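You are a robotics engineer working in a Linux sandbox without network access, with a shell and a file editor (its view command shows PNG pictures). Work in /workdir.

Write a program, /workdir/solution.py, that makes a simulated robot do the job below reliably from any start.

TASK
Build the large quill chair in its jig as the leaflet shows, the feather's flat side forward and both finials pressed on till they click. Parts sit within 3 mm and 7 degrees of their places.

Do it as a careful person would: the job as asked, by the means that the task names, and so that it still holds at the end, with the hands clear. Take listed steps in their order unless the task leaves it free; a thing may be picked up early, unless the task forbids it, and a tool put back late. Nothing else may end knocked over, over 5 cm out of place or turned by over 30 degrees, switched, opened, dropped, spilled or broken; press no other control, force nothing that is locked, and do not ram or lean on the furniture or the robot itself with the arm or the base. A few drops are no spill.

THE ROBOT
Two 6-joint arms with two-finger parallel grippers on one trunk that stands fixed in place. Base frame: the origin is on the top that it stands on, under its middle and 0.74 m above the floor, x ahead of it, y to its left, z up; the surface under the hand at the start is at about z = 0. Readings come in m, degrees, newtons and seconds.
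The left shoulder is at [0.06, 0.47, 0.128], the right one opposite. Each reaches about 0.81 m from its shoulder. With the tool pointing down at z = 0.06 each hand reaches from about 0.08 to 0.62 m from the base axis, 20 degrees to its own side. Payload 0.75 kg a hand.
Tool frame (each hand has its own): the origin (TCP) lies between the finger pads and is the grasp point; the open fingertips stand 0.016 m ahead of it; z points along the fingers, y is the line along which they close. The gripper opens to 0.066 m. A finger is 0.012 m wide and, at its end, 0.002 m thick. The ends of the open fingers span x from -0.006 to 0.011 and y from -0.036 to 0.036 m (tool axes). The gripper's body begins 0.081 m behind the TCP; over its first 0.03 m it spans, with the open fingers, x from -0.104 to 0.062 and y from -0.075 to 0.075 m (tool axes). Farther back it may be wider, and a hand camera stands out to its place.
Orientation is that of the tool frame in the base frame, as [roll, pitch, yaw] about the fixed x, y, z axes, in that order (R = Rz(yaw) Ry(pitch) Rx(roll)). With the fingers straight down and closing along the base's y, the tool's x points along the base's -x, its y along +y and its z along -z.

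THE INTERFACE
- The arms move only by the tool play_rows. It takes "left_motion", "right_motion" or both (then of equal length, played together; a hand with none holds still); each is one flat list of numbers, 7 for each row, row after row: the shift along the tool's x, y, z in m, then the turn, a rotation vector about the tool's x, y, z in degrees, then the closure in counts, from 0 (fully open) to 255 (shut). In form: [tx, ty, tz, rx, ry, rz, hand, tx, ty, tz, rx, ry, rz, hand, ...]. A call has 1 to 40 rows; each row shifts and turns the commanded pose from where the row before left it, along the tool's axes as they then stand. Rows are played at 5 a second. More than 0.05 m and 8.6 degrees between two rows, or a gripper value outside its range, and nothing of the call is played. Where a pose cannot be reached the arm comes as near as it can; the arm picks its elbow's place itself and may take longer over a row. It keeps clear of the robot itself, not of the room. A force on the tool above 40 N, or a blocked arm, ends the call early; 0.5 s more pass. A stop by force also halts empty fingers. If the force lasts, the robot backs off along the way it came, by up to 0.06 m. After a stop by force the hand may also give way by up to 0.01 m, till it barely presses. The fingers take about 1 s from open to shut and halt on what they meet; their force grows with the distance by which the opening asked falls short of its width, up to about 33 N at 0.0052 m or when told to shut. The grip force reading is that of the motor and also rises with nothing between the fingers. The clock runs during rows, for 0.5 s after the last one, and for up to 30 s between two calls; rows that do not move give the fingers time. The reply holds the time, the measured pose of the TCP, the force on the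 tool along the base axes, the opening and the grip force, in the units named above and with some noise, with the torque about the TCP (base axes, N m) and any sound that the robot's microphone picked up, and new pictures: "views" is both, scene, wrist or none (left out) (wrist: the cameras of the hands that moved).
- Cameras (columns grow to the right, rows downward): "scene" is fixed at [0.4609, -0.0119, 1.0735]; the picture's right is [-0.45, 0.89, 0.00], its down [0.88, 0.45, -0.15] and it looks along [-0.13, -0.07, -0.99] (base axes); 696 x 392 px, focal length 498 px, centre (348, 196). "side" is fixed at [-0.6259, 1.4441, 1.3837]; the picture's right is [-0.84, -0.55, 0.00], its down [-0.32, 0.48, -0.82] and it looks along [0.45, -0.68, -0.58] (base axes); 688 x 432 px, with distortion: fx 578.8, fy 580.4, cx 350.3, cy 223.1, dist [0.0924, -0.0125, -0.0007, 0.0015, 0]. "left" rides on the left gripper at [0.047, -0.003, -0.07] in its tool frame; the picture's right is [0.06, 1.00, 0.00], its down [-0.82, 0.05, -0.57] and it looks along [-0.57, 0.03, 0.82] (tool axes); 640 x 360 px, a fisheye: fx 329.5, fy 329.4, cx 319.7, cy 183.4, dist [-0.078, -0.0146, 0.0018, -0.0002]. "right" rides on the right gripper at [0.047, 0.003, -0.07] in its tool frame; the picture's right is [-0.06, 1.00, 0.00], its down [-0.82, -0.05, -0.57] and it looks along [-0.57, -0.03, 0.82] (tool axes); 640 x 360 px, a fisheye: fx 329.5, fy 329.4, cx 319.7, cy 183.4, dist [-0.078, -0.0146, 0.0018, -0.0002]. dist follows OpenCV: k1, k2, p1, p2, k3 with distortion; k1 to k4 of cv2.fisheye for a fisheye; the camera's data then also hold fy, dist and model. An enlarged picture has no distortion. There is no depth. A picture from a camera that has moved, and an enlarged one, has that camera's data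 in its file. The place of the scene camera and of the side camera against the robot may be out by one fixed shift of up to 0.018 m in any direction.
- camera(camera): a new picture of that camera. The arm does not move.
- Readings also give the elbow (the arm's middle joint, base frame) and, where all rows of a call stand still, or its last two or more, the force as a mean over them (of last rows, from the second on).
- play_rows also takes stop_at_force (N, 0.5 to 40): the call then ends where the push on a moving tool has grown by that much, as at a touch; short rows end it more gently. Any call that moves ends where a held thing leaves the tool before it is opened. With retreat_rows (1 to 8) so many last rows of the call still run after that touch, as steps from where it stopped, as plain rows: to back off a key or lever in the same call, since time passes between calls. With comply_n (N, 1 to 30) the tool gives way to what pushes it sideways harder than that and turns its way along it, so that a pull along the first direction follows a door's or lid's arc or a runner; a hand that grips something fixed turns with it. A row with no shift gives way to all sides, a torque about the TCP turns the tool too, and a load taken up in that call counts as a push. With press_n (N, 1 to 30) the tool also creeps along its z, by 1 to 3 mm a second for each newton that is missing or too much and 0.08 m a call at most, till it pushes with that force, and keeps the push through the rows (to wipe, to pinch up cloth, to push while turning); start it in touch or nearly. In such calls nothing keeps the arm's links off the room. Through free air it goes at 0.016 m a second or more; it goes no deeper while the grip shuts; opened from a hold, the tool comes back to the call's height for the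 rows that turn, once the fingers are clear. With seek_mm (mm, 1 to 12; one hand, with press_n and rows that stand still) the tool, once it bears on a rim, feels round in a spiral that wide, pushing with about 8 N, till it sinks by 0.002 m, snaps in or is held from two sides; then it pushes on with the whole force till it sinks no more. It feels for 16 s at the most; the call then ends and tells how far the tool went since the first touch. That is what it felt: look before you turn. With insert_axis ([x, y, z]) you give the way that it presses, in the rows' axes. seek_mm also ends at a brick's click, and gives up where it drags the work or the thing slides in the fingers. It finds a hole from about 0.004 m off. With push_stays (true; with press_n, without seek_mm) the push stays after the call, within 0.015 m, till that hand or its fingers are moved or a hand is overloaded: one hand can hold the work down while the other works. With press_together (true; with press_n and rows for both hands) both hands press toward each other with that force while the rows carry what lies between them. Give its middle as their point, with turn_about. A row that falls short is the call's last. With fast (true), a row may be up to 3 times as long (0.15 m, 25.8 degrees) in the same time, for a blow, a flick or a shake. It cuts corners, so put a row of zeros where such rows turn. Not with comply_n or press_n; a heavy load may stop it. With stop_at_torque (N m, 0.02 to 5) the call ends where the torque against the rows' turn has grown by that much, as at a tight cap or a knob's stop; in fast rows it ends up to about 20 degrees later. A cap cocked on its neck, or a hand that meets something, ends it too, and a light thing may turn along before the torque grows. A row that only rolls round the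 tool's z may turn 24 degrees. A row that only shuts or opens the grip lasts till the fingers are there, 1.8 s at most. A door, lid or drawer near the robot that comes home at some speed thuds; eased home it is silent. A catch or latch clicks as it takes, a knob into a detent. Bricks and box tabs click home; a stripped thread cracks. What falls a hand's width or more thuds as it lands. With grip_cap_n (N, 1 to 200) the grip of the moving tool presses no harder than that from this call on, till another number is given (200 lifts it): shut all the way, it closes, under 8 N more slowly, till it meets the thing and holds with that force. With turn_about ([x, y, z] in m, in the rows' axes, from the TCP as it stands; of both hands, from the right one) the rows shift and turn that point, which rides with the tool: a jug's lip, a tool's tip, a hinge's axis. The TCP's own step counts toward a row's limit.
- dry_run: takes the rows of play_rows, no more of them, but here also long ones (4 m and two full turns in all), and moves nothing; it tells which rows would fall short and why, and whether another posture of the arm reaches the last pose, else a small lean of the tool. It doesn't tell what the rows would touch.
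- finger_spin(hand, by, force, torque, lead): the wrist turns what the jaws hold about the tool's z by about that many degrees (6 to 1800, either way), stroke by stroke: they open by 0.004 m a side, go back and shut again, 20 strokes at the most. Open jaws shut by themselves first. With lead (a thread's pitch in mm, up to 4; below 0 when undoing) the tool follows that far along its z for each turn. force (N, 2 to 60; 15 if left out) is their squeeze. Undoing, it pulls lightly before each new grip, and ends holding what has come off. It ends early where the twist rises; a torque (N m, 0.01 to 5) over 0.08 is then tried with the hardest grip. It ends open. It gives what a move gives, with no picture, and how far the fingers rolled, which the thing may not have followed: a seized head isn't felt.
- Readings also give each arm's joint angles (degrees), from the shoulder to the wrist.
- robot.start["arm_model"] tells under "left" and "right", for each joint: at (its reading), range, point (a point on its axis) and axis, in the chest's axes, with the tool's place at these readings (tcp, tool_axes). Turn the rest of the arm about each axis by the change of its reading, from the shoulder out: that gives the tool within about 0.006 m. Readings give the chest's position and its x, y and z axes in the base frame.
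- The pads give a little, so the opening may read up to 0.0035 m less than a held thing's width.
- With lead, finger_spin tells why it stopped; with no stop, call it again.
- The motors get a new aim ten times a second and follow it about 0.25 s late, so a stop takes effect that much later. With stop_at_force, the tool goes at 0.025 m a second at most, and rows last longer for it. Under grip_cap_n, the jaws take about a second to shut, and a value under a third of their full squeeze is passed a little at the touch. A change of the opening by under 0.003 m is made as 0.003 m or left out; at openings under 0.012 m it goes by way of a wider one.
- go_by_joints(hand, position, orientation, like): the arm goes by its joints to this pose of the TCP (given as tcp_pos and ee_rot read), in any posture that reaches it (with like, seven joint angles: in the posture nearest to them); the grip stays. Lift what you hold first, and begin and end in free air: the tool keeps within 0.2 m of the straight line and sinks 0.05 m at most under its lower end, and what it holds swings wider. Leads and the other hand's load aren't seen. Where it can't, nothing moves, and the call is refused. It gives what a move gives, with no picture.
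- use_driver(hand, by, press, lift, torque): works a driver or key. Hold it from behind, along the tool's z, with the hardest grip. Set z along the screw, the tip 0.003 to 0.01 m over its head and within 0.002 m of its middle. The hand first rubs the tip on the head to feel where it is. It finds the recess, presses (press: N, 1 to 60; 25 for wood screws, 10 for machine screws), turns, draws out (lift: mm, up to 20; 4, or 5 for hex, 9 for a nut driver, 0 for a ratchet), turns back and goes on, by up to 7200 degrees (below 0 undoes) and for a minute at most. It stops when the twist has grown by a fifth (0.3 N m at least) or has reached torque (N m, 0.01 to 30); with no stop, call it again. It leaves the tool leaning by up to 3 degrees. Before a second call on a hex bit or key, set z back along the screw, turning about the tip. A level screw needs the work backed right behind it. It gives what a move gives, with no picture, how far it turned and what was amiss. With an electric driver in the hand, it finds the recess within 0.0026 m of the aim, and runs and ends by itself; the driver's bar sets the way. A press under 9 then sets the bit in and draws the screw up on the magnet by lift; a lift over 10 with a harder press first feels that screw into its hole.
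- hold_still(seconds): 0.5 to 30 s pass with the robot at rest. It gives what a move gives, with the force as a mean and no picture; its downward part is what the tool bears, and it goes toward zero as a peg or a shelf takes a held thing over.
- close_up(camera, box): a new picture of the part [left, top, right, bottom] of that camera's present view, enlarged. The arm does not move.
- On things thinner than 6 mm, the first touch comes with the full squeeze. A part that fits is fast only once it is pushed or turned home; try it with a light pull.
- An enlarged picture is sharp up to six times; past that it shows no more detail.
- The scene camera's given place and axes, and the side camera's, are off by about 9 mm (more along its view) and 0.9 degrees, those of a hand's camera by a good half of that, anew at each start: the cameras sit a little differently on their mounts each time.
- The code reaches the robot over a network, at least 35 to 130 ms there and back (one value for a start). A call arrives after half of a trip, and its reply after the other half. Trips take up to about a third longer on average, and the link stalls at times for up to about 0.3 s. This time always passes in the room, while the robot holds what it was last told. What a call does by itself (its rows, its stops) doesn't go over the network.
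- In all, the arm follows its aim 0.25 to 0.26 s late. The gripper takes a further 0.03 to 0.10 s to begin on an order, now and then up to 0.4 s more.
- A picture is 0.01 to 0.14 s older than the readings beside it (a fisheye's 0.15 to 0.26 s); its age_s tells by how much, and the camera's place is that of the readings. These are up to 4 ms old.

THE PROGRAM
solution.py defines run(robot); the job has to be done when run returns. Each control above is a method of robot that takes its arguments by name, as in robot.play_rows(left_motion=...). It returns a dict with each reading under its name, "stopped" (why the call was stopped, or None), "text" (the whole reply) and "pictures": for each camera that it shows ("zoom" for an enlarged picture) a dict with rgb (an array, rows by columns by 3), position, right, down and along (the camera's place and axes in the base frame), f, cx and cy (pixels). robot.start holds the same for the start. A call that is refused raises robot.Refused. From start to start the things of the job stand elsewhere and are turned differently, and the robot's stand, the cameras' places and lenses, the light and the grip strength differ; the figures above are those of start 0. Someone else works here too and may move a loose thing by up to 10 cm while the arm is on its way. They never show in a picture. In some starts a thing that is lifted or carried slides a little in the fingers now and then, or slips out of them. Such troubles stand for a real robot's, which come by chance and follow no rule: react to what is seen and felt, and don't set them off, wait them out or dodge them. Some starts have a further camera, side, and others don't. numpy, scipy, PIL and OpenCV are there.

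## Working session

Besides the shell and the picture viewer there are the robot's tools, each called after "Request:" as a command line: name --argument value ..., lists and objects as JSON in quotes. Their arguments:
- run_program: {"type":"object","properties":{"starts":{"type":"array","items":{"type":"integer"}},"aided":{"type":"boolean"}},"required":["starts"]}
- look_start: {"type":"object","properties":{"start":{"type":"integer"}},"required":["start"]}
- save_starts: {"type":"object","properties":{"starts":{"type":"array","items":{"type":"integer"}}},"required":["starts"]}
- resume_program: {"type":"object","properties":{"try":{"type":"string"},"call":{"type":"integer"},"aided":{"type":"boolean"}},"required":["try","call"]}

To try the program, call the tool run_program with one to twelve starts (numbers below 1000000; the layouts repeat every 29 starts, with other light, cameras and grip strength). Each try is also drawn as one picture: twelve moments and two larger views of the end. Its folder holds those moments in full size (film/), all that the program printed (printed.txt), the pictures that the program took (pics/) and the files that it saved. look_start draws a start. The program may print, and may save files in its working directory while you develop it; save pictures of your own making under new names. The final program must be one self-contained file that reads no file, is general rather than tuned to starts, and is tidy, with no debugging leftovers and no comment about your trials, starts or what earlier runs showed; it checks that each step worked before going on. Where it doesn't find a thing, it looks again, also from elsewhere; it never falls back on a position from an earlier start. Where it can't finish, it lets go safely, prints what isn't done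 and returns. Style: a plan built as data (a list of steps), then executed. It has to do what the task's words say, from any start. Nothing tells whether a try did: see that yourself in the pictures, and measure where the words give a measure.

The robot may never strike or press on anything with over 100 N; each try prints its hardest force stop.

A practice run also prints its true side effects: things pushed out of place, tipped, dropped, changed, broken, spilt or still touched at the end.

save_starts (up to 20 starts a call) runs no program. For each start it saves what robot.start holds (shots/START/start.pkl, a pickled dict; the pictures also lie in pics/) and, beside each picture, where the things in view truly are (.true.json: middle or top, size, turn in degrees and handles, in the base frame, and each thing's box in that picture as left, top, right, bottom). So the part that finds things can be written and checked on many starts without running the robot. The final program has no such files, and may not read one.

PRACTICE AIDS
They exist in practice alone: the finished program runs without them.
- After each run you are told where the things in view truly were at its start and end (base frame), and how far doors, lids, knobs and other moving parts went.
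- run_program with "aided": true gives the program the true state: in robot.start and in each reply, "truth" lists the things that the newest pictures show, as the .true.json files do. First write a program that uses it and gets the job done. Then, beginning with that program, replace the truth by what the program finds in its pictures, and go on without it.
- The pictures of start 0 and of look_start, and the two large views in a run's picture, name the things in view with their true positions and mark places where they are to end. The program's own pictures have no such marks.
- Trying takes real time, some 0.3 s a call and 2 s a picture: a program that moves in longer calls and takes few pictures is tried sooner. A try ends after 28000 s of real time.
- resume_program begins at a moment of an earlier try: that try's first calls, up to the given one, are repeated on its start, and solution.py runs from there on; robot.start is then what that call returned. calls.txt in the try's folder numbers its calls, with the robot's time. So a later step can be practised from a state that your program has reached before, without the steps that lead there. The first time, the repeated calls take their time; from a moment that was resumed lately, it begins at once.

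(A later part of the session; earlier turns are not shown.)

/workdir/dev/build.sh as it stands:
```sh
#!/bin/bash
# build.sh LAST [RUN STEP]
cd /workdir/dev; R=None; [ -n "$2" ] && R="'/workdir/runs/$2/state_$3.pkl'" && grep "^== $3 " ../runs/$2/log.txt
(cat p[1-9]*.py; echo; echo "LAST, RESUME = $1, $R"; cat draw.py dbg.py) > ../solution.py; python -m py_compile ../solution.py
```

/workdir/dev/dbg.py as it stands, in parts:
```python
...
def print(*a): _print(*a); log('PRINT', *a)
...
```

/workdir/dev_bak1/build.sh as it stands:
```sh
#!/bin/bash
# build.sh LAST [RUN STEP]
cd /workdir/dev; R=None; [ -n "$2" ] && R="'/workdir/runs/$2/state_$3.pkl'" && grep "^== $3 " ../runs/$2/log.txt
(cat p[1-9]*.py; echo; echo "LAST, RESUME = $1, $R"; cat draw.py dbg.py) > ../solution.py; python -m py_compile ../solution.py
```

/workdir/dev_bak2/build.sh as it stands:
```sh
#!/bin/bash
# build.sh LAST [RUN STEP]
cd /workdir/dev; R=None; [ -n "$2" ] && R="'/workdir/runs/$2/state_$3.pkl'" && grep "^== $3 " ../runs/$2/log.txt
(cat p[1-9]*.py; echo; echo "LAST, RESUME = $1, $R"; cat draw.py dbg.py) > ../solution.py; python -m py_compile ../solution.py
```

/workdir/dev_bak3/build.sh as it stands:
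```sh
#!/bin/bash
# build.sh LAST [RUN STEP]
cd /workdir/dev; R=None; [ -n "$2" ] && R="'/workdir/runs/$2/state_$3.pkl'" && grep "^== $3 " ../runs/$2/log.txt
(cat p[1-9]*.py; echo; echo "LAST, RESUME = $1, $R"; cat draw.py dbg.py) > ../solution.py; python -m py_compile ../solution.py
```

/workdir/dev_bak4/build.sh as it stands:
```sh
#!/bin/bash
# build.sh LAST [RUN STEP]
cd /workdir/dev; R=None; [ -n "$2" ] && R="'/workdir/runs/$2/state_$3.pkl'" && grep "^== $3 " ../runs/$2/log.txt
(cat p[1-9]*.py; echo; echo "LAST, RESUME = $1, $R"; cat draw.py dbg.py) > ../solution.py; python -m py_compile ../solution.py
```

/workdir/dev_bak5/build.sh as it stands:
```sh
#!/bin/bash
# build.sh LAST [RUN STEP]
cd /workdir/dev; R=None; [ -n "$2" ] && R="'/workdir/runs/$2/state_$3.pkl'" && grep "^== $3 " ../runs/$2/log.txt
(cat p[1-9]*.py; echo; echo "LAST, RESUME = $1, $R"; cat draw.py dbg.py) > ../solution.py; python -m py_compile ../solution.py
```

```bash
cd /workdir/dev; ./build.sh 99; python -c "
for L,k in ((24,4101),(7,5202),(10,6303),(12,7404),(5,8505),(6,9606),(11,10707),(14,11808),(16,12909),(17,14010),(19,15111),(20,16212),(22,17313),(23,18414),(25,19515),(27,20616),(28,21717)): print(L, L+29*k)"
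```

```text
24 118953
7 150865
10 182797
12 214728
5 246650
6 278580
11 310514
14 342446
16 374377
17 406307
19 438238
20 470168
22 502099
23 534029
25 565960
27 597891
28 629821
```

Request:
run_program --starts '[118953,150865,182797,214728]'

```text
start 118953: the program ran to its end; ended at 1258 s after 630 calls; force stops 0; side effects: none; picture: runs/047_start118953/film.png
truly, at the start (base frame, m): swan quill leg middle [0.455, 0.32, 0.054], turned -90.0 degrees; swan quill leg middle [0.455, 0.272, 0.054], turned -90.0 degrees; swan quill leg middle [0.455, 0.224, 0.054], turned -90.0 degrees; swan quill leg middle [0.455, 0.176, 0.054], turned -90.0 degrees; quill stretcher frame middle [0.35, 0.185, 0.023], turned -90.0 degrees; maple seat frame middle [0.268, 0.337, 0.02], turned 141.0 degrees; long quill post middle [0.465, -0.136, 0.08], turned -90.0 degrees; long quill post middle [0.465, -0.248, 0.08], turned -90.0 degrees; maple back rail middle [0.38, -0.15, 0.023], turned -90.0 degrees; feather splat middle [0.465, -0.189, 0.055], turned -90.0 degrees; arched crest rail middle [0.442, -0.059, 0.02], turned -68.0 degrees; drop-in seat pad middle [0.444, -0.37, 0.019], turned -27.0 degrees; brass finial middle [0.351, -0.235, 0.017], turned 143.0 degrees; brass finial middle [0.567, -0.224, 0.007], turned -4.0 degrees; weighted chair jig middle [0.325, 0.02, 0.023], turned -90.0 degrees; chair job board middle [0.36, 0.02, 0.014], turned -90.0 degrees
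truly, at the end (base frame, m): swan quill leg middle [0.354, -0.012, 0.062], turned -136.0 degrees; swan quill leg middle [0.299, -0.012, 0.062], turned -116.0 degrees; swan quill leg middle [0.354, 0.052, 0.062], turned -115.0 degrees; swan quill leg middle [0.299, 0.052, 0.062], turned -115.0 degrees; quill stretcher frame middle [0.326, 0.02, 0.058], turned -90.0 degrees; maple seat frame middle [0.335, 0.02, 0.107], turned -90.0 degrees; long quill post middle [0.401, 0.056, 0.155], turned -52.0 degrees; long quill post middle [0.397, -0.016, 0.156], turned -62.0 degrees; maple back rail middle [0.384, 0.02, 0.125], turned -91.0 degrees; feather splat middle [0.409, 0.024, 0.154], turned -94.0 degrees; arched crest rail middle [0.424, 0.02, 0.206], turned -95.0 degrees; drop-in seat pad middle [0.332, 0.02, 0.116], turned 90.0 degrees; brass finial middle [0.433, 0.056, 0.216], turned -114.0 degrees; brass finial middle [0.474, 0.121, 0.017], turned -18.0 degrees; teal t-shirt middle [0.303, 0.545, 0.034], its own corners (two of the hem, then the upper outer ends) [[0.372, 0.545, 0.002], [0.316, 0.545, 0.001], [0.275, 0.639, 0.001], [0.362, 0.463, 0.005]], the middle of its top edge [0.212, 0.55, 0.002], 21% lying open; yellow duster middle [0.384, -0.495, 0.016], its own corners [[0.398, -0.522, 0.001], [0.309, -0.489, 0.001], [0.392, -0.546, 0.021], [0.52, -0.53, 0.001]], 28% lying open
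second finial: the finial is not seen in the fingers
feather: the feather is not seen in its place
Stopped: the chair has come apart.
Not done: pad, feather, first finial, second finial.

start 150865: the program ran to its end; ended at 1801 s after 849 calls; force stops 0; side effects: none; picture: runs/047_start150865/film.png
truly, at the start (base frame, m): swan quill leg middle [0.455, 0.32, 0.054], turned -90.0 degrees; swan quill leg middle [0.455, 0.272, 0.054], turned -90.0 degrees; swan quill leg middle [0.455, 0.224, 0.054], turned -90.0 degrees; swan quill leg middle [0.455, 0.176, 0.054], turned -90.0 degrees; quill stretcher frame middle [0.35, 0.185, 0.023], turned -90.0 degrees; maple seat frame middle [0.265, 0.347, 0.02], turned 165.0 degrees; long quill post middle [0.465, -0.136, 0.08], turned -90.0 degrees; long quill post middle [0.465, -0.248, 0.08], turned -90.0 degrees; maple back rail middle [0.38, -0.15, 0.023], turned -90.0 degrees; feather splat middle [0.465, -0.189, 0.055], turned -90.0 degrees; arched crest rail middle [0.486, -0.014, 0.02], turned -56.0 degrees; drop-in seat pad middle [0.453, -0.322, 0.019], turned -96.0 degrees; brass finial middle [0.3, -0.351, 0.017], turned 89.0 degrees; brass finial middle [0.549, -0.249, 0.007], turned 0.0 degrees; weighted chair jig middle [0.325, 0.02, 0.023], turned -90.0 degrees; chair job board middle [0.36, 0.02, 0.014], turned -90.0 degrees
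truly, at the end (base frame, m): swan quill leg middle [0.351, -0.011, 0.061], turned -117.0 degrees; swan quill leg middle [0.297, -0.011, 0.061], turned -117.0 degrees; swan quill leg middle [0.352, 0.053, 0.061], turned -118.0 degrees; swan quill leg middle [0.298, 0.053, 0.061], turned -111.0 degrees; quill stretcher frame middle [0.325, 0.021, 0.057], turned -91.0 degrees; maple seat frame middle [0.329, 0.022, 0.101], turned -91.0 degrees; long quill post middle [0.367, 0.057, 0.163], turned -27.0 degrees; long quill post middle [0.366, -0.015, 0.163], turned -65.0 degrees; maple back rail middle [0.367, 0.021, 0.129], turned -91.0 degrees; feather splat middle [0.367, 0.024, 0.166], turned -94.0 degrees; arched crest rail middle [0.367, 0.021, 0.22], turned -91.0 degrees; drop-in seat pad middle [0.324, 0.025, 0.112], turned -1.0 degrees; brass finial middle [0.367, 0.057, 0.232], turned -118.0 degrees; brass finial middle [0.256, -0.162, 0.017], turned 86.0 degrees; teal t-shirt middle [0.304, 0.545, 0.034], its own corners (two of the hem, then the upper outer ends) [[0.373, 0.545, 0.002], [0.316, 0.545, 0.001], [0.275, 0.639, 0.001], [0.363, 0.463, 0.005]], the middle of its top edge [0.213, 0.55, 0.002], 21% lying open; yellow duster middle [0.384, -0.495, 0.016], its own corners [[0.398, -0.523, 0.001], [0.309, -0.489, 0.001], [0.391, -0.546, 0.021], [0.52, -0.53, 0.001]], 28% lying open
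second finial: the left hand does not bear on the pad
second finial: the left hand does not bear on the pad
second finial: the left hand does not bear on the pad
second finial: the left hand does not bear on the pad
second finial: the left hand does not bear on the pad
second finial: the left hand does not bear on the pad
second finial: the left hand does not bear on the pad
second finial: the left hand does not bear on the pad
Stopped: the second finial could not be fitted.
Not done: second finial.

start 182797: the program ran to its end; ended at 2386 s after 1136 calls; force stops 2, the hardest at 40 N; side effects: qc pad is still touched; picture: runs/047_start182797/film.png
truly, at the start (base frame, m): swan quill leg middle [0.455, 0.32, 0.054], turned -90.0 degrees; swan quill leg middle [0.455, 0.272, 0.054], turned -90.0 degrees; swan quill leg middle [0.455, 0.224, 0.054], turned -90.0 degrees; swan quill leg middle [0.455, 0.176, 0.054], turned -90.0 degrees; quill stretcher frame middle [0.35, 0.185, 0.023], turned -90.0 degrees; maple seat frame middle [0.332, 0.336, 0.023], turned -34.0 degrees; long quill post middle [0.465, -0.136, 0.08], turned -90.0 degrees; long quill post middle [0.465, -0.248, 0.08], turned -90.0 degrees; maple back rail middle [0.38, -0.15, 0.023], turned -90.0 degrees; feather splat middle [0.465, -0.189, 0.055], turned -90.0 degrees; arched crest rail middle [0.33, -0.15, 0.028], turned -90.0 degrees; drop-in seat pad middle [0.493, -0.346, 0.019], turned -93.0 degrees; brass finial middle [0.348, -0.322, 0.017], turned 131.0 degrees; brass finial middle [0.51, -0.209, 0.017], turned -120.0 degrees; weighted chair jig middle [0.325, 0.02, 0.023], turned -90.0 degrees; chair job board middle [0.36, 0.02, 0.014], turned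 -90.0 degrees
truly, at the end (base frame, m): swan quill leg middle [0.352, -0.012, 0.062], turned -136.0 degrees; swan quill leg middle [0.298, -0.013, 0.062], turned -115.0 degrees; swan quill leg middle [0.352, 0.052, 0.062], turned -113.0 degrees; swan quill leg middle [0.298, 0.051, 0.062], turned -115.0 degrees; quill stretcher frame middle [0.325, 0.019, 0.058], turned -90.0 degrees; maple seat frame middle [0.33, 0.019, 0.101], turned -89.0 degrees; long quill post middle [0.351, 0.123, 0.023], turned 42.0 degrees; long quill post middle [0.294, 0.098, 0.053], turned -148.0 degrees; maple back rail middle [0.34, 0.09, 0.042], turned -146.0 degrees; feather splat middle [0.26, 0.146, 0.013], turned 152.0 degrees; arched crest rail middle [0.287, 0.14, 0.023], turned -136.0 degrees; drop-in seat pad middle [0.252, 0.409, 0.241], turned 132.0 degrees; brass finial middle [0.304, 0.173, 0.025], turned -137.0 degrees; brass finial middle [0.512, -0.21, 0.017], turned -119.0 degrees; teal t-shirt middle [0.304, 0.545, 0.034], its own corners (two of the hem, then the upper outer ends) [[0.373, 0.545, 0.002], [0.316, 0.545, 0.001], [0.275, 0.639, 0.001], [0.363, 0.463, 0.005]], the middle of its top edge [0.213, 0.55, 0.002], 21% lying open; yellow duster middle [0.384, -0.495, 0.016], its own corners [[0.398, -0.523, 0.001], [0.309, -0.489, 0.001], [0.391, -0.546, 0.021], [0.52, -0.53, 0.001]], 28% lying open
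second finial: the left arm stopped: stopped in row 23 (left hand): the force on the tool passed its limit at 40 N (the readings are from after the stop); the commanded pose is now the measured one
second finial: the left arm stopped: stopped in row 27 (left hand): the force on the tool passed its limit at 40 N (the readings are from after the stop); the commanded pose is now the measured one
feather: the feather is not to be found
feather: the feather is not to be found
feather: the feather is not to be found
feather: the feather is not to be found
feather: the feather is not to be found
feather: the feather is not to be found
feather: the feather is not to be found
Stopped: the feather could not be fitted.
Not done: feather, first finial, second finial.

start 214728: the program ran to its end; ended at 1660 s after 784 calls; force stops 0; side effects: none; picture: runs/047_start214728/film.png
truly, at the start (base frame, m): swan quill leg middle [0.455, 0.32, 0.054], turned -90.0 degrees; swan quill leg middle [0.455, 0.272, 0.054], turned -90.0 degrees; swan quill leg middle [0.455, 0.224, 0.054], turned -90.0 degrees; swan quill leg middle [0.455, 0.176, 0.054], turned -90.0 degrees; quill stretcher frame middle [0.35, 0.185, 0.023], turned -90.0 degrees; maple seat frame middle [0.277, 0.3, 0.02], turned -18.0 degrees; long quill post middle [0.465, -0.136, 0.08], turned -90.0 degrees; long quill post middle [0.465, -0.248, 0.08], turned -90.0 degrees; maple back rail middle [0.38, -0.15, 0.023], turned -90.0 degrees; feather splat middle [0.465, -0.189, 0.055], turned -90.0 degrees; arched crest rail middle [0.422, -0.146, 0.02], turned 84.0 degrees; drop-in seat pad middle [0.469, -0.336, 0.019], turned -74.0 degrees; brass finial middle [0.271, -0.367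, 0.017], turned -166.0 degrees; brass finial middle [0.427, -0.274, 0.017], turned -113.0 degrees; weighted chair jig middle [0.325, 0.02, 0.023], turned -90.0 degrees; chair job board middle [0.36, 0.02, 0.014], turned -90.0 degrees
truly, at the end (base frame, m): swan quill leg middle [0.351, -0.011, 0.061], turned -138.0 degrees; swan quill leg middle [0.297, -0.011, 0.061], turned -120.0 degrees; swan quill leg middle [0.352, 0.053, 0.061], turned -120.0 degrees; swan quill leg middle [0.298, 0.053, 0.061], turned -120.0 degrees; quill stretcher frame middle [0.324, 0.021, 0.057], turned -90.0 degrees; maple seat frame middle [0.329, 0.022, 0.101], turned -91.0 degrees; long quill post middle [0.366, 0.057, 0.163], turned -21.0 degrees; long quill post middle [0.366, -0.015, 0.163], turned -62.0 degrees; maple back rail middle [0.366, 0.022, 0.129], turned -91.0 degrees; feather splat middle [0.366, 0.025, 0.166], turned -92.0 degrees; arched crest rail middle [0.366, 0.021, 0.22], turned 89.0 degrees; drop-in seat pad middle [0.324, 0.024, 0.112], turned -1.0 degrees; brass finial middle [0.268, -0.37, 0.017], turned -163.0 degrees; brass finial middle [0.366, 0.057, 0.232], turned -117.0 degrees; teal t-shirt middle [0.303, 0.545, 0.034], its own corners (two of the hem, then the upper outer ends) [[0.372, 0.545, 0.002], [0.316, 0.545, 0.001], [0.275, 0.639, 0.001], [0.362, 0.463, 0.005]], the middle of its top edge [0.212, 0.55, 0.002], 21% lying open; yellow duster middle [0.384, -0.495, 0.016], its own corners [[0.398, -0.522, 0.001], [0.309, -0.489, 0.001], [0.392, -0.546, 0.021], [0.52, -0.53, 0.001]], 28% lying open
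second finial: the left hand does not bear on the pad
second finial: the left hand does not bear on the pad
second finial: the left hand does not bear on the pad
second finial: the left hand does not bear on the pad
second finial: the left hand does not bear on the pad
second finial: the left hand does not bear on the pad
second finial: the left hand does not bear on the pad
second finial: the left hand does not bear on the pad
Stopped: the second finial could not be fitted.
Not done: second finial.
```

```bash
cd /workdir/dev; for r in 150865 214728; do echo "#### $r"; awk '/^== 12/{f=1} f' ../runs/047_start$r/log.txt | cut -c1-190 | grep -vE "^    (creep|grip)" | head -64; done
```

```text
#### 150865
== 12 first finial call 431 t 862 cpu 142
  look#435 r ok  538/573 d [ 0.2  0.2 -0.3] 
   meas inspect finial 0.86/254 d [-0.1 -0.  -0.   0.   0.  -0. ] at [ -69.7 -367.8   16.7] ax [ 53.1 -21.1] yaw -21.2 v80 
 choose right [-3.4  0.  15.5] head -22 lean -35 q [ 10.  19. 113.  17.  79.  22.] -> head 75 lean 50 q [ 53.  19.  75.  27.  42. -36.] short 0.00 cost 4.15 opening 28 3s
  look#439 r ok  201/218 d [-0.   0.2  0.4] 
   meas grab finial 0.88/214 d [-0.1 -0.   0.  -0.1  0.2  0. ] at [ -69.7 -367.8   16.8] ax [ 53.1 -21. ] yaw -21.1 v81 
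  look#446 r ok T 130/135 d [ 0.5 -0.1 -0.2] 
   meas grab finial 0.82/157 d [ 0.1 -0.1 -0.  -0.2 -0.4 -0. ] at [ -69.6 -367.4   16.7] ax [ 53.1 -20.9] yaw -20.1 v82 
  look#450 l ok  551/720 d [ 1.1 -0.2  0.8] feather:0.5 
    press (8,) [0.7 1.3 7.3] -> [-1.4  1.9 -1.4] turn [-0.9  1.5  1.2] Fz 11
 steady left head -16 lean 64 apart 40 4s
  look#456 r ok  670/775 d [0.3 0.  0. ] post:0.4 
   meas check_hold finial 0.93/123 d [ 0.6 -0.  -0.1  0.  -2.3 -0. ] at [  7.3  37.3 243.6] ax [-0.6 -2.1] yaw 75.3 v83 
    press (5,) [-0.6 -1.1  8. ] -> [-0.8 -1.8 -4.8] turn [-1.  -0.1  0. ] Fz -3
    press (11,) [-0.8 -1.8  1.7] -> [-0.2 -0.3  1.7] turn [ 0.  -0.1 -0.3] Fz -1
  look#461 r ok T 705/761 d [ 0.5 -0.1  0.3] 
   meas check_hold finial 0.88/138 d [ 0.6 -0.1 -0.1 -0.2 -2.3 -0. ] at [  6.2  38.  224. ] ax [-0.4 -0. ] yaw 75.4 v84 
   !! None snap
    press (13,) [-0.6 -0.6  1.7] -> [ 2.  -0.5  0.4] turn [-0.  -0.5 -0.1] Fz 5
  look#464 r ok T 716/772 d [-0.8  0.3  0. ] 
   meas check_hold finial 0.86/110 d [ 0.6  0.2  0.3  0.6 -2.6  0. ] at [  7.3  38.6 222.7] ax [ 0.1 -0.4] yaw 75.1 v85 
  look#471 r ok  518/577 d [-0.3 -0.2  1.1] 
   meas sits finial 0.91/212 d [-0.1 -0.6  0.9  2.  -0.7  0. ] at [  6.8  37.2 222.5] ax [-0.7 -2. ] yaw -0.1 v86 
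  sits True [-0.1 -0.6  0.9  2.  -0.7  0. ] sd 1.5
== 13 second finial call 471 t 956 cpu 154
  look#476 r ok  178/178 d [ 0.3 -0.1  0.1] 
   meas inspect finial 0.89/248 d [ 0.1  0.   0.   0.  -0.1 -0. ] at [ 185.7 -259.2    6.2] ax [ 19.3 -53.5] yaw -64.4 v87 
 choose right [-3.4  0.  15.5] head -70 lean -33 q [11. 49. 60. 34. 79. 71.] -> head 60 lean 50 q [ 53.   6.  94.  12.  32. -16.] short 0.00 cost 4.70 opening 28 3s
  look#480 r ok  142/144 d [ 0.4 -0.1  0.1] 
   meas grab finial 0.90/213 d [ 0.  -0.3 -0.1 -1.1 -0.5 -0. ] at [ 185.4 -259.3    6.2] ax [ 20.3 -53.1] yaw -64.8 v88 
  look#487 r ok T 68/68 d [ 0.4 -0.   0.5] 
   meas grab finial 0.90/157 d [-0.2 -0.1 -0.  -0.5 -0.3  0. ] at [ 185.9 -259.     6.3] ax [ 20.7 -52.9] yaw -63.7 v89 
  look#491 l ok  809/1039 d [ 0.8 -0.1 -0.8] 
    press (8,) [1.2 0.4 9.3] -> [-0.3 -0.8  3.8] turn [-0.6  0.2  0. ] Fz 13
   trouble in steady the left hand does not bear on the pad
PRINT second finial: the left hand does not bear on the pad
  look#496 r ok  124/124 d [ 0.6  0.2 -0.1] 
   meas check_hold finial 0.91/38 d [ 0.2  0.  -0.1 -0.1 -0.4  0. ] at [ 185.7 -259.    22.8] ax [ 19.4 -53.5] yaw -65.4 v90 
  did put_back
  did open_up
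  look#509 l ok  3856/4342 d [ 1.  -0.7  0.1] 
  look#515 r ok  4103/4617 d [ 0.3  0.3 -0.3] 
  look#519 l ok  2061/2398 d [ 0.8 -0.4 -0. ] 
   meas sits feather 0.69/165 d [-0.1  0.  -0.   0.8  0.7  7.8] at [  6.4   0.6 124.7] ax [ 0.8 -0.8] yaw 7.3 v91 
  sits False [-0.1  0.  -0.   0.8  0.7  7.8] sd 0.4
== 99 review ['feather'] call 519 t 1067 cpu 169
    rear right leg [ 0.2 -0.3  0.3  0.1 -0.2  0. ] 0/0 False
    front right leg [ 0.1 -0.   0.6 -0.9  0.  -0. ] 8/8 False
    rear left leg [ 0.1 -0.   0.6 -0.2 -0.   0. ] 0/0 False
    front left leg [ 0.1  0.2  0.9 -0.5 -0.1 -0. ] 0/0 False
    stretcher [ 0.1 -0.5 -0.4 -0.5 -0.2 -0.1] 0/0 False
    seat [-0.4  0.5 -0.6  0.1 -0.1 -0.3] 212/251 False
    pad [-0.2  1.7 -0.1 -2.7 -0.  -0.4] 104/161 False
    left post [ 0.  -0.   0.  -0.3 -0.1  0.5] 240/276 False
    right post [-0.2 -0.2  0.1 -0.  -0.1  0.9] 157/194 False
    back rail [ 0.  -0.  -0.2 -0.2 -0.9 -0.1] 340/367 False
    crest [ 0.6 -0.3  0.  -0.1 -1.5  0.2] 190/248 False
    first finial [-0.5  0.5  0.5  1.2  0.9  0.1] 86/99 True
== 10 feather call 519 t 1068 cpu 169
  look#522 l ok  2079/2414 d [ 0.6 -0.4 -0.2] 
   meas sits feather 0.68/167 d [-0.1  0.  -0.   0.6  0.6  7.9] at [  6.4   0.4 124.7] ax [ 0.6 -0.5] yaw 7.3 v92 
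  sits False [-0.1  0.  -0.   0.6  0.6  7.9] sd 0.4
  look#527 r ok  1098/1355 d [ 0.8  0.3 -0.1] pad:0.1 
   meas grab feather 0.73/221 d [-0.2  0.3  0.2 -0.6 -0.4 -0. ] at [  6.2   0.7 124.9] ax [ 0.2 -0. ] yaw 7.3 v93 
#### 214728
== 12 first finial call 413 t 833 cpu 124
  look#417 r ok  458/474 d [-0.1  0.2 -0. ] 
   meas inspect finial 0.93/185 d [ 0. -0. -0.  0.  0. -0.] at [  74.6 -301.4   16.4] ax [-41.4  39.4] yaw 148.3 v76 
 choose right [-3.4  0.  15.5] head -224 lean -35 q [ 45.  24. 106. -42.  59. -67.] -> head 75 lean 50 q [ 54.  21.  72.  25.  42. -34.] short 0.00 cost 4.97 opening 28 4s
  look#421 r ok  366/393 d [-0.4  0.1 -0.1] 
   meas grab finial 0.92/210 d [ 0.  -0.1 -0.   0.  -0.3  0. ] at [  74.7 -301.4   16.4] ax [-41.3  39.4] yaw 147.6 v77 
  look#427 r ok T 191/197 d [-0.3 -0.1  0.1] 
   meas grab finial 0.89/148 d [-0.2 -0.1 -0.1  0.1 -0.5 -0. ] at [  74.6 -301.7   16.6] ax [-41.2  39.4] yaw 145.9 v78 
  look#431 l ok  670/922 d [-0.3  0.  -0.8] pad:0.4 
    press (8,) [ 0.1 -0.8  8.3] -> [-0.8  1.4 -0.1] turn [-0.8  1.   0.9] Fz 10
 steady left head -31 lean 65 apart 43 4s
  look#437 r ok  797/885 d [0.2 0.3 0.4] 
   meas check_hold finial 0.92/122 d [ 0.4  0.  -0.   0.  -1.2  0. ] at [  7.4  35.8 240.8] ax [ 0.1 -0.5] yaw 74.7 v79 
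    press (5,) [ 0.3 -1.2  9. ] -> [ 1.6 -2.  -4.9] turn [-0.7 -0.1  0.2] Fz 2
    press (11,) [ 1.6 -2.   1.6] -> [ 0.7 -0.9  1.6] turn [ 0.2 -0.4  0.2] Fz -4
  look#442 r ok T 597/658 d [-0.5  0.5  0.6] 
   meas check_hold finial 0.88/118 d [ 0.3 -0.  -0.  -0.2 -1.2  0. ] at [  6.8  37.7 224.1] ax [-0.6 -0. ] yaw 75.1 v80 
   !! None snap
    press (13,) [ 0.6 -1.1  1.4] -> [ 0.6 -0.2 -0. ] turn [ 0.  -0.4  0.2] Fz -4
  look#445 r ok T 625/685 d [-0.3  0.3  0.4] 
   meas check_hold finial 0.84/106 d [ 0.3  0.1  0.   0.3 -1.6  0. ] at [  6.8  38.6 222.5] ax [-0.1 -0.5] yaw 75.0 v81 
  look#452 r ok  498/560 d [-0.3  0.   1.6] 
   meas sits finial 0.92/203 d [-0.  -0.5  1.   1.9 -0.7 -0. ] at [  6.6  37.2 222.4] ax [-0.7 -1.9] yaw -0.4 v82 
  sits True [-0.  -0.5  1.   1.9 -0.7 -0. ] sd 1.5
== 13 second finial call 452 t 930 cpu 137
  look#457 r ok  613/662 d [ 0.2  0.6 -0.2] 
   meas inspect finial 0.58/252 d [ 0. -0. -0.  0. -0.  0.] at [ -90.4 -400.1   16.4] ax [ 0.2 57.2] yaw 83.0 v83 
   meas inspect finial 0.86/251 d [ 0.1  0.4  3.   6.7 -1.7 -0.2] at [ -90.8 -397.1   16.5] ax [ 6.9 56.7] yaw 81.5 v84 
 choose right [-3.4  0.  15.5] head 83 lean -35 q [ 45.  13. 124. -23.  73. -27.] -> head 60 lean 50 q [ 54.   8.  91.  10.  32. -12.] short 0.00 cost 3.97 opening 28 3s
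  look#461 r ok  211/212 d [-0.6  0.2  0.1] 
   meas grab finial 0.76/208 d [ 0.1 -0.2 -0.   0.   0.1  0. ] at [ -90.6 -397.1   16.4] ax [ 6.9 56.7] yaw 81.5 v85 
  look#467 r ok T 121/122 d [-0.1 -0.1 -0.2] 
   meas grab finial 0.83/150 d [-0.2 -0.  -0.   0.1 -0.3 -0. ] at [ -90.4 -397.2   16.6] ax [ 7.1 56.6] yaw 81.2 v86 
  look#471 l ok  890/1110 d [ 0.2 -0.3  0.1] 
    press (8,) [-0.6 -1.1  8.1] -> [0.3 0.2 3.2] turn [-0.8  0.3  0.4] Fz 10
   trouble in steady the left hand does not bear on the pad
PRINT second finial: the left hand does not bear on the pad
  look#476 r ok  125/125 d [-0.2 -0.1 -0.1] 
   meas check_hold finial 0.85/35 d [ 0.2  0.  -0.2  0.  -0.5  0. ] at [ -91.1 -396.3   37. ] ax [ 6.8 56.6] yaw 81.7 v87 
  did put_back
  did open_up
  look#489 l ok  3822/4284 d [-0.7  0.  -0.2] 
  look#495 r ok  4123/4631 d [0.3 0.7 0.1] 
== 99 review [] call 495 t 1027 cpu 149
    rear right leg [-0.  -0.5  0.2 -0.4 -0.1  0. ] 37/41 False
    front right leg [ 0.2 -0.6  0.5 -0.4 -0.4 -0. ] 36/39 False
    rear left leg [ 0.1 -0.1  0.5 -0.3 -0.   0. ] 0/0 False
    front left leg [ 0.   0.   0.8 -0.7 -0.   0. ] 0/0 False
    stretcher [ 0.2 -0.2 -0.3 -0.7 -0.2 -0.4] 263/329 False
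    seat [-0.3  1.1 -0.6  0.1  0.1 -0.6] 630/673 False
    pad [ 0.1  0.5  0.1 -3.  -0.1 -1.7] 158/262 False
    left post [-0.3 -0.   0.1 -0.2  0.1  0.5] 152/181 False
    right post [-0.1 -0.7  0.3 -0.1  0.   0.1] 285/317 False
    back rail [ 0.4  0.3 -0.3  0.1 -0.8 -0.1] 434/453 False
    feather [-0.2 -0.5  0.1 -0.4  0.2 -0.8] 126/160 False
    crest [ 0.3  0.4 -0.1 -0.  -1.3 -0.2] 177/198 False
    first finial [-0.4 -0.2  0.5  0.7  0.3  0.2] 59/69 True
== 13 second finial call 495 t 1028 cpu 150
  look#498 r ok  616/654 d [-0.1  0.4 -0. ] 
   meas inspect finial 0.86/255 d [-0.1  0.1  0.   0.  -0.   0. ] at [ -91.3 -397.8   16.9] ax [ 6.5 56.6] yaw 84.6 v88 
 choose right [-3.4  0.  15.5] head 84 lean -34 q [ 44.  12. 124. -22.  72. -28.] -> head 59 lean 50 q [ 54.   8.  91.   9.  32. -12.] short 0.00 cost 4.68 opening 28 3s
  look#502 r ok  208/212 d [-0.3  0.2 -0. ] 
   meas grab finial 0.76/205 d [ 1.  -0.4  0.1  0.1  1.  -0. ] at [ -90.8 -397.7   15.9] ax [ 6.5 56.7] yaw 84.8 v89 
  look#508 r ok T 113/115 d [-0.2 -0.   0.1] 
```

View /workdir/runs/047_start150865/film.png

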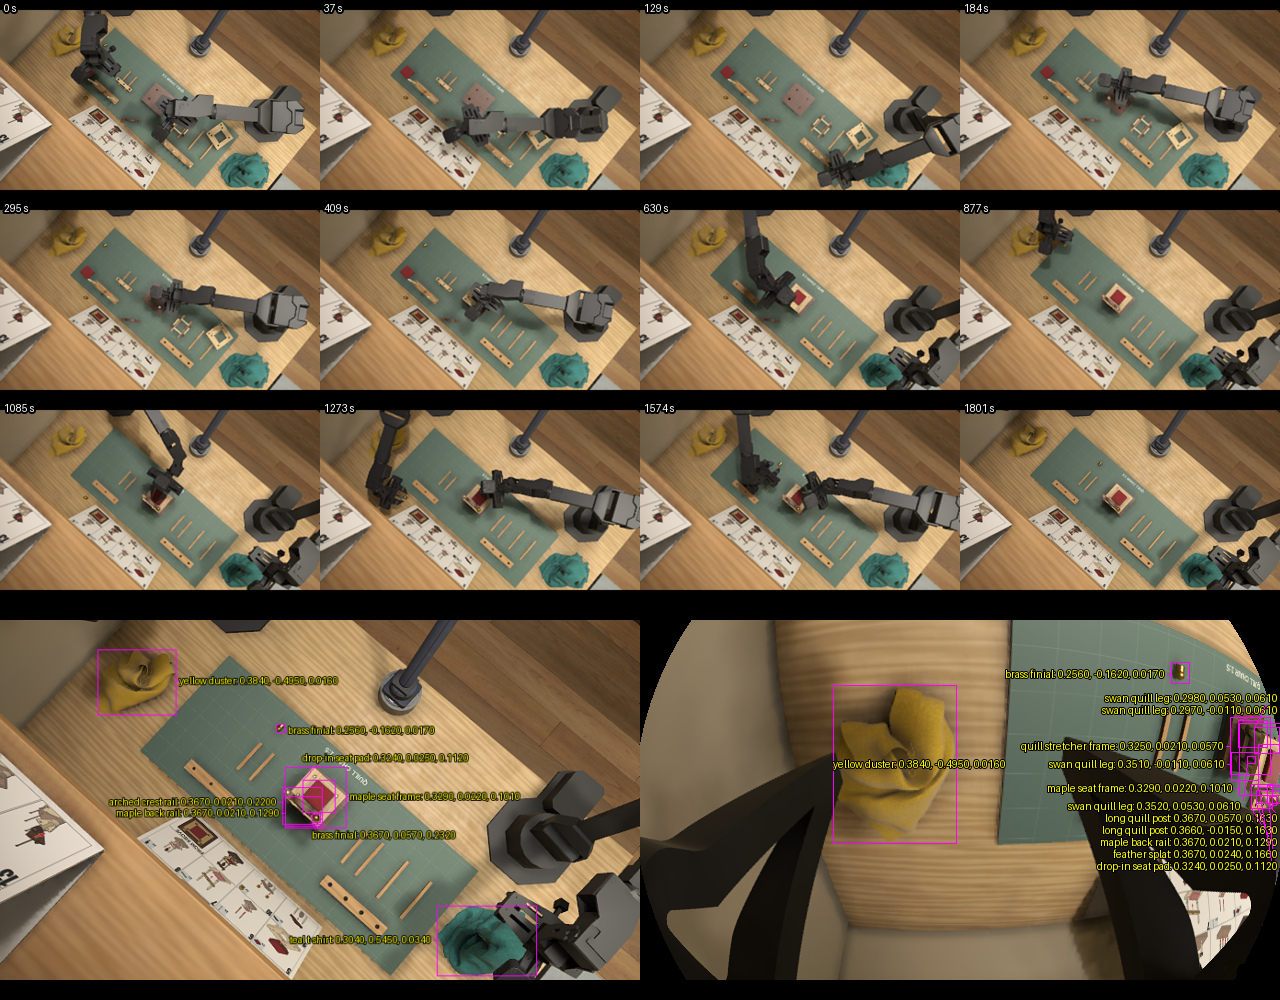

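```bash
cd /workdir/dev; for r in 182797 118953; do echo "#### $r"; awk '/^== 12/{f=1} f' ../runs/047_start$r/log.txt | cut -c1-190 | grep -vE "^    (creep|grip)|meas (grab|inspect)" | head -48; done; ls ../runs/047_start182797/film
```

```text
#### 182797
== 12 first finial call 401 t 801 cpu 102
  look#405 r ok  545/577 d [0.1 0.5 0.1] 
 choose right [-3.4  0.  15.5] head 19 lean -35 q [26. 34. 87.  4. 94.  5.] -> head 75 lean 50 q [ 55.  25.  66.  24.  44. -32.] short 0.00 cost 4.22 opening 28 4s
  look#409 r ok  215/223 d [-0.3  0.1  0. ] 
  look#417 r ok T 109/112 d [-0.4  0.2 -0.1] 
  look#421 l ok  653/857 d [-1.   0.4 -0.7] 
    press (8,) [-0.  -0.2  8.5] -> [-1.5  2.1 -0.7] turn [-0.   1.2  0.7] Fz 12
 steady left head -14 lean 54 apart 17 4s
  look#427 r ok  833/898 d [-0.2  0.3  0.3] 
   meas check_hold finial 0.91/122 d [ 0.1 -0.  -0.  -0.  -0.7  0. ] at [  6.5  36.8 242.7] ax [-0.2 -0.5] yaw 75.2 v79 
    press (5,) [-0.1 -0.6  8.1] -> [ 0.4 -2.2 -4. ] turn [-0.9 -0.2  0. ] Fz 3
    press (11,) [ 0.4 -2.2  2. ] -> [ 0.4 -1.2  1.8] turn [-0.2 -0.1 -0. ] Fz 1
  look#432 r ok T 675/744 d [-0.2  0.3  0.4] 
   meas check_hold finial 0.90/134 d [ 0.2 -0.  -0.  -0.2 -0.9  0. ] at [  6.8  36.3 223.9] ax [-0.2 -0. ] yaw 74.7 v80 
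   !! None snap
    press (13,) [ 0.4 -1.3  1.6] -> [ 1.9 -1.6 -1.6] turn [-0.5 -0.3 -0.1] Fz -2
  look#435 r ok T 715/768 d [-1.1  0.5 -0. ] 
   meas check_hold finial 0.78/93 d [ 1.7  0.1  1.8 -0.1 -3.3  0. ] at [  7.8  37.8 222.1] ax [-0.8 -2. ] yaw 74.4 v81 
  look#442 r ok  468/525 d [-0.4 -0.1  2.3] 
   meas sits finial 0.91/218 d [-0.3 -0.6  1.1  1.8 -0.8 -0. ] at [  6.9  36.8 222.2] ax [-0.8 -1.8] yaw -0.1 v82 
  sits True [-0.3 -0.6  1.1  1.8 -0.8 -0. ] sd 1.5
== 13 second finial call 442 t 900 cpu 114
  look#447 r ok  343/347 d [-0.   0.2 -0.1] 
 choose right [-3.4  0.  15.5] head -231 lean -35 q [ 45.  46.  64. -36.  76. -74.] -> head 60 lean 50 q [ 54.  11.  87.   9.  33. -12.] short 0.00 cost 5.48 opening 28 3s
  look#451 r ok  304/364 d [-0.3 -0.5 -0.3] 
  look#458 r ok T 154/168 d [-0.6 -0.5 -0.3] 
  look#462 l ok  449/972 d [-0.6 -0.5  0.2] mat:0.4 seat:0.3 pad:0.2 rail:0.4 
   !! stopped in row 23 (left hand): the force on the tool passed its limit at 40 N (the readings are from after the stop); the commanded pose is now the measured one None
   trouble in steady the left arm stopped: stopped in row 23 (left hand): the force on the tool passed its limit at 40 N (the readings are from after the stop); the commanded pose is now the
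PRINT second finial: the left arm stopped: stopped in row 23 (left hand): the force on the tool passed its limit at 40 N (the readings are from after the stop); the commanded pose is now the
  look#470 r ok  191/197 d [-0.5 -0.4 -0.1] 
   meas check_hold finial 0.91/41 d [ 0.  -0.1  0.  -0.2  0.1 -0. ] at [ 155.6 -238.6   33.9] ax [-35.9  44.3] yaw 131.3 v86 
  did put_back
  did open_up
  look#485 l ok  3114/4410 d [-1.1 -0.   0.5] jig:0.5 pad:0.3 
  look#491 r ok  4212/4664 d [-0.3  0.3  0.2] 
  look#495 l ok  1979/3002 d [-0.9 -0.2  0.1] jig:0.3 
   meas sits pad 0.67/211 d [-0.7 -0.7  1.  -0.2  0.5 -0.3] at [-35.9  -0.7 100.7] ax [0.5 0.2] yaw -0.8 v87 
  sits True [-0.7 -0.7  1.  -0.2  0.5 -0.3] sd 0.6
== 99 review [] call 495 t 1028 cpu 129
    rear right leg [-0.   0.1  0.2  0.1 -0.3 -0.1] 0/0 False
    front right leg [ 0.1 -0.2  0.4  0.1 -0.2 -0.1] 0/25 False
    rear left leg [ 0.4  0.   0.5 -0.2 -0.2 -0.1] 57/63 False
    front left leg [-0.2  0.4  0.3  0.1  0.2 -0.2] 18/18 False
    stretcher [-0.1 -0.1 -0.3 -0.3 -0.2  0. ] 242/399 False
    seat [-0.1  0.  -0.6  0.  -0.  -0.6] 478/745 False
    pad [-0.7 -0.7  1.  -0.2  0.5 -0.3] 142/211 False
    left post [-0.4  0.5  0.3  0.1  0.   0.8] 120/141 False
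#### 118953
== 12 first finial call 420 t 808 cpu 109
  look#424 r ok  620/648 d [-0.  -0.1  0.2] 
 choose right [-3.4  0.  15.5] head 32 lean -35 q [39. 36. 82.  5. 96.  6.] -> head 75 lean 50 q [ 57.  19.  75.  21.  39. -28.] short 0.00 cost 4.01 opening 28 4s
  look#428 r ok  354/372 d [-0.3 -0.4  0.3] 
  look#435 r ok T 145/154 d [-0.2 -0.2  0.8] 
  look#439 l ok  538/870 d [ 0.4 -0.5  0.4] seat:0.2 
    press (8,) [0.  1.2 6.4] -> [-2.   1.9 -1.6] turn [-0.4  1.4  0.7] Fz 9
 steady left head -32 lean 64 apart 47 4s
  look#446 r ok  725/843 d [ 0.1 -0.  -0.1] post:0.4 
   meas check_hold finial 0.89/123 d [ 0.2  0.  -0.   0.  -0.9  0. ] at [  9.3  35.9 241.1] ax [-0.2 -0.5] yaw 74.7 v81 
    press (5,) [ 0.9 -1.1  7.2] -> [ 1.4 -0.2 -4.2] turn [-0.6 -0.3 -0.1] Fz 3
   !! None snap
    press (11,) [ 1.4 -0.2  2. ] -> [ 0.5 -0.3  1.2] turn [-0.1 -0.5  0.2] Fz 0
  look#452 r ok T 636/685 d [ 0.1 -0.1 -0.5] 
   meas check_hold finial 0.89/102 d [ 0.4  0.1  0.   0.1 -2.1  0. ] at [  7.5  38.3 222.4] ax [-0.6 -1.1] yaw 75.7 v82 
  look#459 r ok  539/626 d [-0.4 -0.4  0.6] 
   meas sits finial 0.90/192 d [ 0.1 -0.5  1.1  2.2 -0.3 -0. ] at [  7.2  37.5 222.3] ax [-0.3 -2.2] yaw -0.1 v83 
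  sits True [ 0.1 -0.5  1.1  2.2 -0.3 -0. ] sd 1.5
== 13 second finial call 459 t 901 cpu 121
  look#464 r ok  97/98 d [0.2 0.1 0.5] 
 RELAY
 choose right [-3.9  2.3 10.1] head -163 lean -30 q [  28.   28.   97.   -4.   24. -165.] -> head 90 lean -0 q [ 64.  12. 115.  -6.  51. -23.] short 0.00 cost 12.47 opening 34.20 13s
  look#468 r ok  177/189 d [-0.2 -0.2  0.3] 
  look#475 r ok T 50/57 d [ 0.7 -0.6 -0.1] 
  look#478 r ok  423/465 d [-0.3 -0.6  0. ] 
   meas check_hold finial 0.43/36 d [0.1 0.1 0.1 0.  0.  0.1] at [-111.5 -179.3   35.8] ax [57.1 -0.1] yaw 81.7 v87 
   meas check_hold finial 0.75/52 d [-0.4  4.1  0.6 19.2  2.2 17.4] at [-111.1 -175.9   38.2] ax [ 55.  -13.4] yaw 84.5 v88 
  look#487 r ok  797/880 d [ 0.1  0.1 -0.3] 
 choose right [-3.4  0.  15.5] head -3 lean -36 q [45. 29. 97. 26. 81. 38.] -> head 60 lean 50 q [58.  6. 93.  3. 31. -4.] short 0.00 cost 3.93 opening 28 3s
  look#491 r ok  451/506 d [-0.1 -0.3  0.4] 
  look#498 r ok T 266/287 d [0.  0.  0.4] 
  look#502 l ok  859/1119 d [ 0.7 -0.4 -0.4] 
    press (8,) [-0.3 -0.5  8.2] -> [-0.4 -0.1  0. ] turn [-0.4  0.4  0.5] Fz 11
 steady left head -47 lean 45 apart 32 5s
  look#508 r ok  915/1121 d [-0.1  0.4 -0.3] 
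   meas check_hold finial 0.93/87 d [ 0.1 -0.   0.  -0.  -0.5 -0. ] at [  6.6 -35.  245.7] ax [-0.  -0.4] yaw 60.0 v93 
    press (5,) [ 0.3 -0.1  7.6] -> [0.  1.5 2.1] turn [ 0.4 -0.5  0.2] Fz 11
  look#513 r ok  853/1081 d [0.7 0.1 0.3] 
   meas check_hold finial 0.91/116 d [ 0.3 -0.1 -0.   0.  -1.1 -0. ] at [  7.  -33.7 236.3] ax [-0.1 -0.4] yaw 60.9 v94 
    press (5,) [-0.5  0.5  8.6] -> [ 0.2  0.4 -4.2] turn [-0.5 -0.   0.1] Fz 6
    press (11,) [0.2 0.4 2. ] -> [-0.8  0.8 -2.8] turn [-0.2 -0.   0.1] Fz -1
  look#517 r ok T 566/1119 d [ 0.7  0.7 -0.5] post:0.4 feather:0.3 crest:0.3 
   meas check_hold finial 0.31/71 d [ 0.3 -0.2  0.7 -0.1 -0.4 -0. ] at [  7.2 -33.  219.1] ax [0.4 0.9] yaw 60.7 v95 
   meas check_hold finial 0.35/62 d [ 0.2 -0.1  0.1 -0.1 -0.9 -0.1] at [  7.4 -32.8 219.2] ax [-0.1  0.2] yaw 60.6 v96 
PRINT second finial: the finial is not seen in the fingers
   !! None thud
  did release
  did open_up
00_0s.png
01_58s.png
02_134s.png
03_224s.png
04_358s.png
05_554s.png
06_856s.png
07_1070s.png
08_1330s.png
09_1642s.png
10_2030s.png
11_2386s.png
```

View /workdir/runs/047_start182797/film.png

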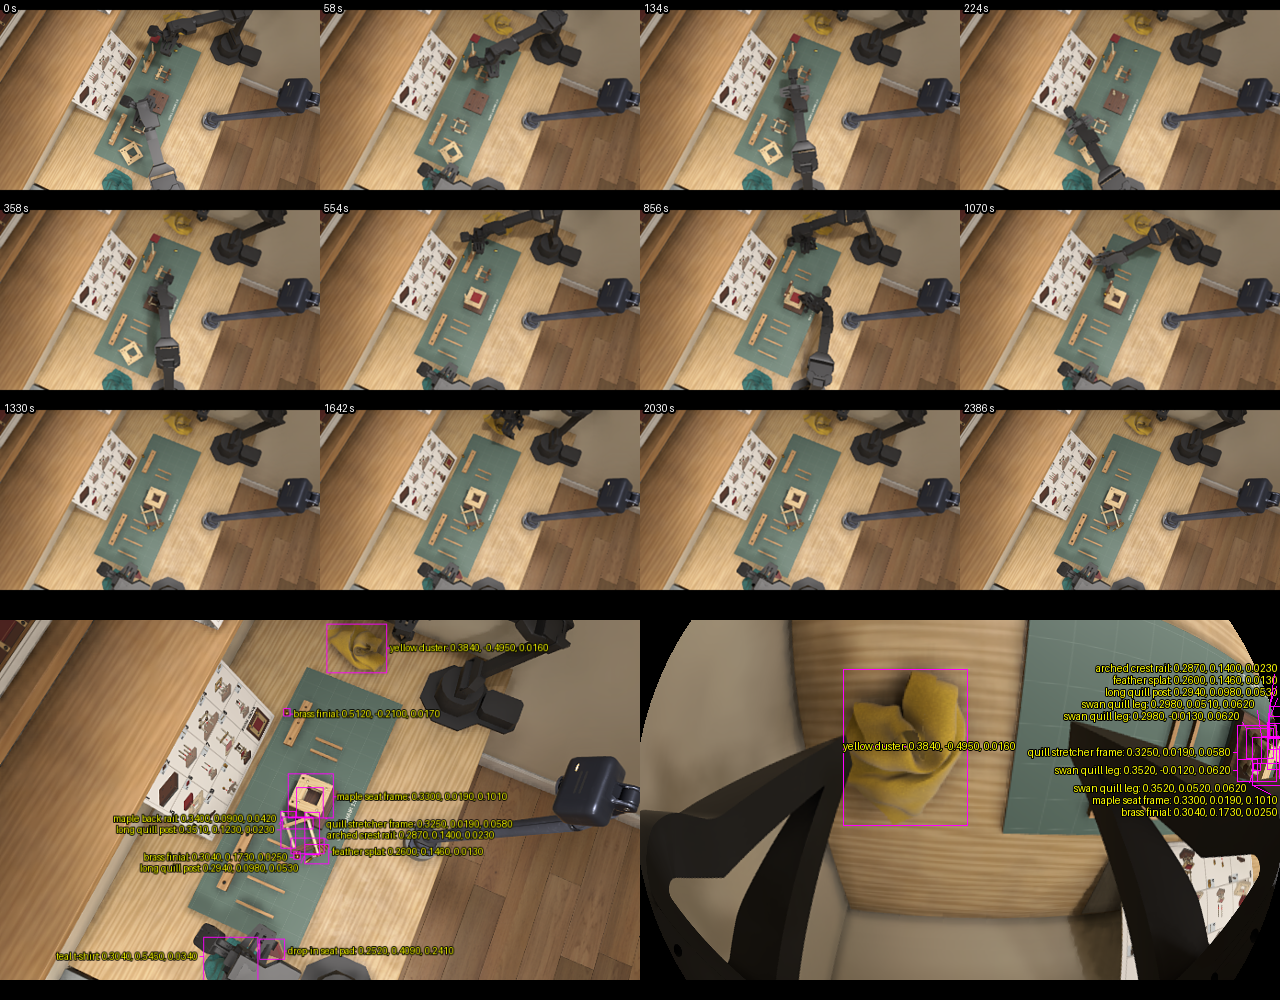

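```bash
cd /workdir/dev; python vs.py 047_start118953 82 94 95 96; cat vs.py; grep -n "def finger_section" -A22 p3_see.py p1_geom.py | head -40
```

```text
import sys,cv2,numpy as np,glob
r=sorted(glob.glob('/workdir/runs/'+sys.argv[1]+'*'))[0]; ims=[]
for n in sys.argv[2:]:
    im=cv2.imread(f'{r}/v{int(n.rstrip("wz")):03d}.jpg'); L=[im[:,i:i+480] for i in range(0,im.shape[1],480)]
    ims+=L[:1] if n[-1]=='w' else L[-1:] if n[-1]=='z' else L
n=min(len(ims),4 if len(ims)>6 else 3 if len(ims)!=4 else 2); ims+=[ims[0]*0]*(-len(ims)%n); im=np.vstack([np.hstack(ims[i:i+n]) for i in range(0,len(ims),n)])
if n==4: im=cv2.resize(im,None,fx=.75,fy=.75,interpolation=cv2.INTER_AREA)
cv2.imwrite('/workdir/pics/m.png',im)
p3_see.py:250:def finger_section(back):
p3_see.py-251-    """The corners of one finger's cross-section, so far behind its tip, for a shut gripper."""
p3_see.py-252-    return [(x, y, 16 - back) for x in (-1.4 - 0.363 * back, 8.8 + 0.195 * back)
p3_see.py-253-            for y in (0.1 * back, 1.5 + 0.457 * back)]
p3_see.py-254-
p3_see.py-255-
p3_see.py-256-def both_fingers(points, width):
p3_see.py-257-    return [(np.array(points, float) + (0, width / 2, 0)) * (1, side, 1) for side in (1, -1)]
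p3_see.py-258-
p3_see.py-259-
p3_see.py-260-def block_fingers(view, eye, width):
p3_see.py-261-    """Mark the part of the picture that the fingers cover."""
p3_see.py-262-    view.blocked[:] = 0
p3_see.py-263-    for piece in (finger_section(0) + finger_section(64), grid((-26, 28), (7, 34), (-42, -62))):
p3_see.py-264-        for corners in both_fingers(piece, width):
p3_see.py-265-            uv = np.clip(view.project(apply(inv(eye), corners)), -2e4, 2e4)
p3_see.py-266-            cv2.fillConvexPoly(view.blocked, cv2.convexHull(uv.astype(np.int32)), 1)
p3_see.py-267-    view.blocked = cv2.dilate(view.blocked, np.ones((2 * int(2 + view.f / 200) + 1,) * 2))
p3_see.py-268-
p3_see.py-269-
p3_see.py-270-def sight_fingers(views, mount, width):
p3_see.py-271-    """The camera's true pose in the tool's frame, from the dark outlines of the open fingers."""
p3_see.py-272-    tip, root, shape = finger_section(0), finger_section(40), Shape(1.0)
```

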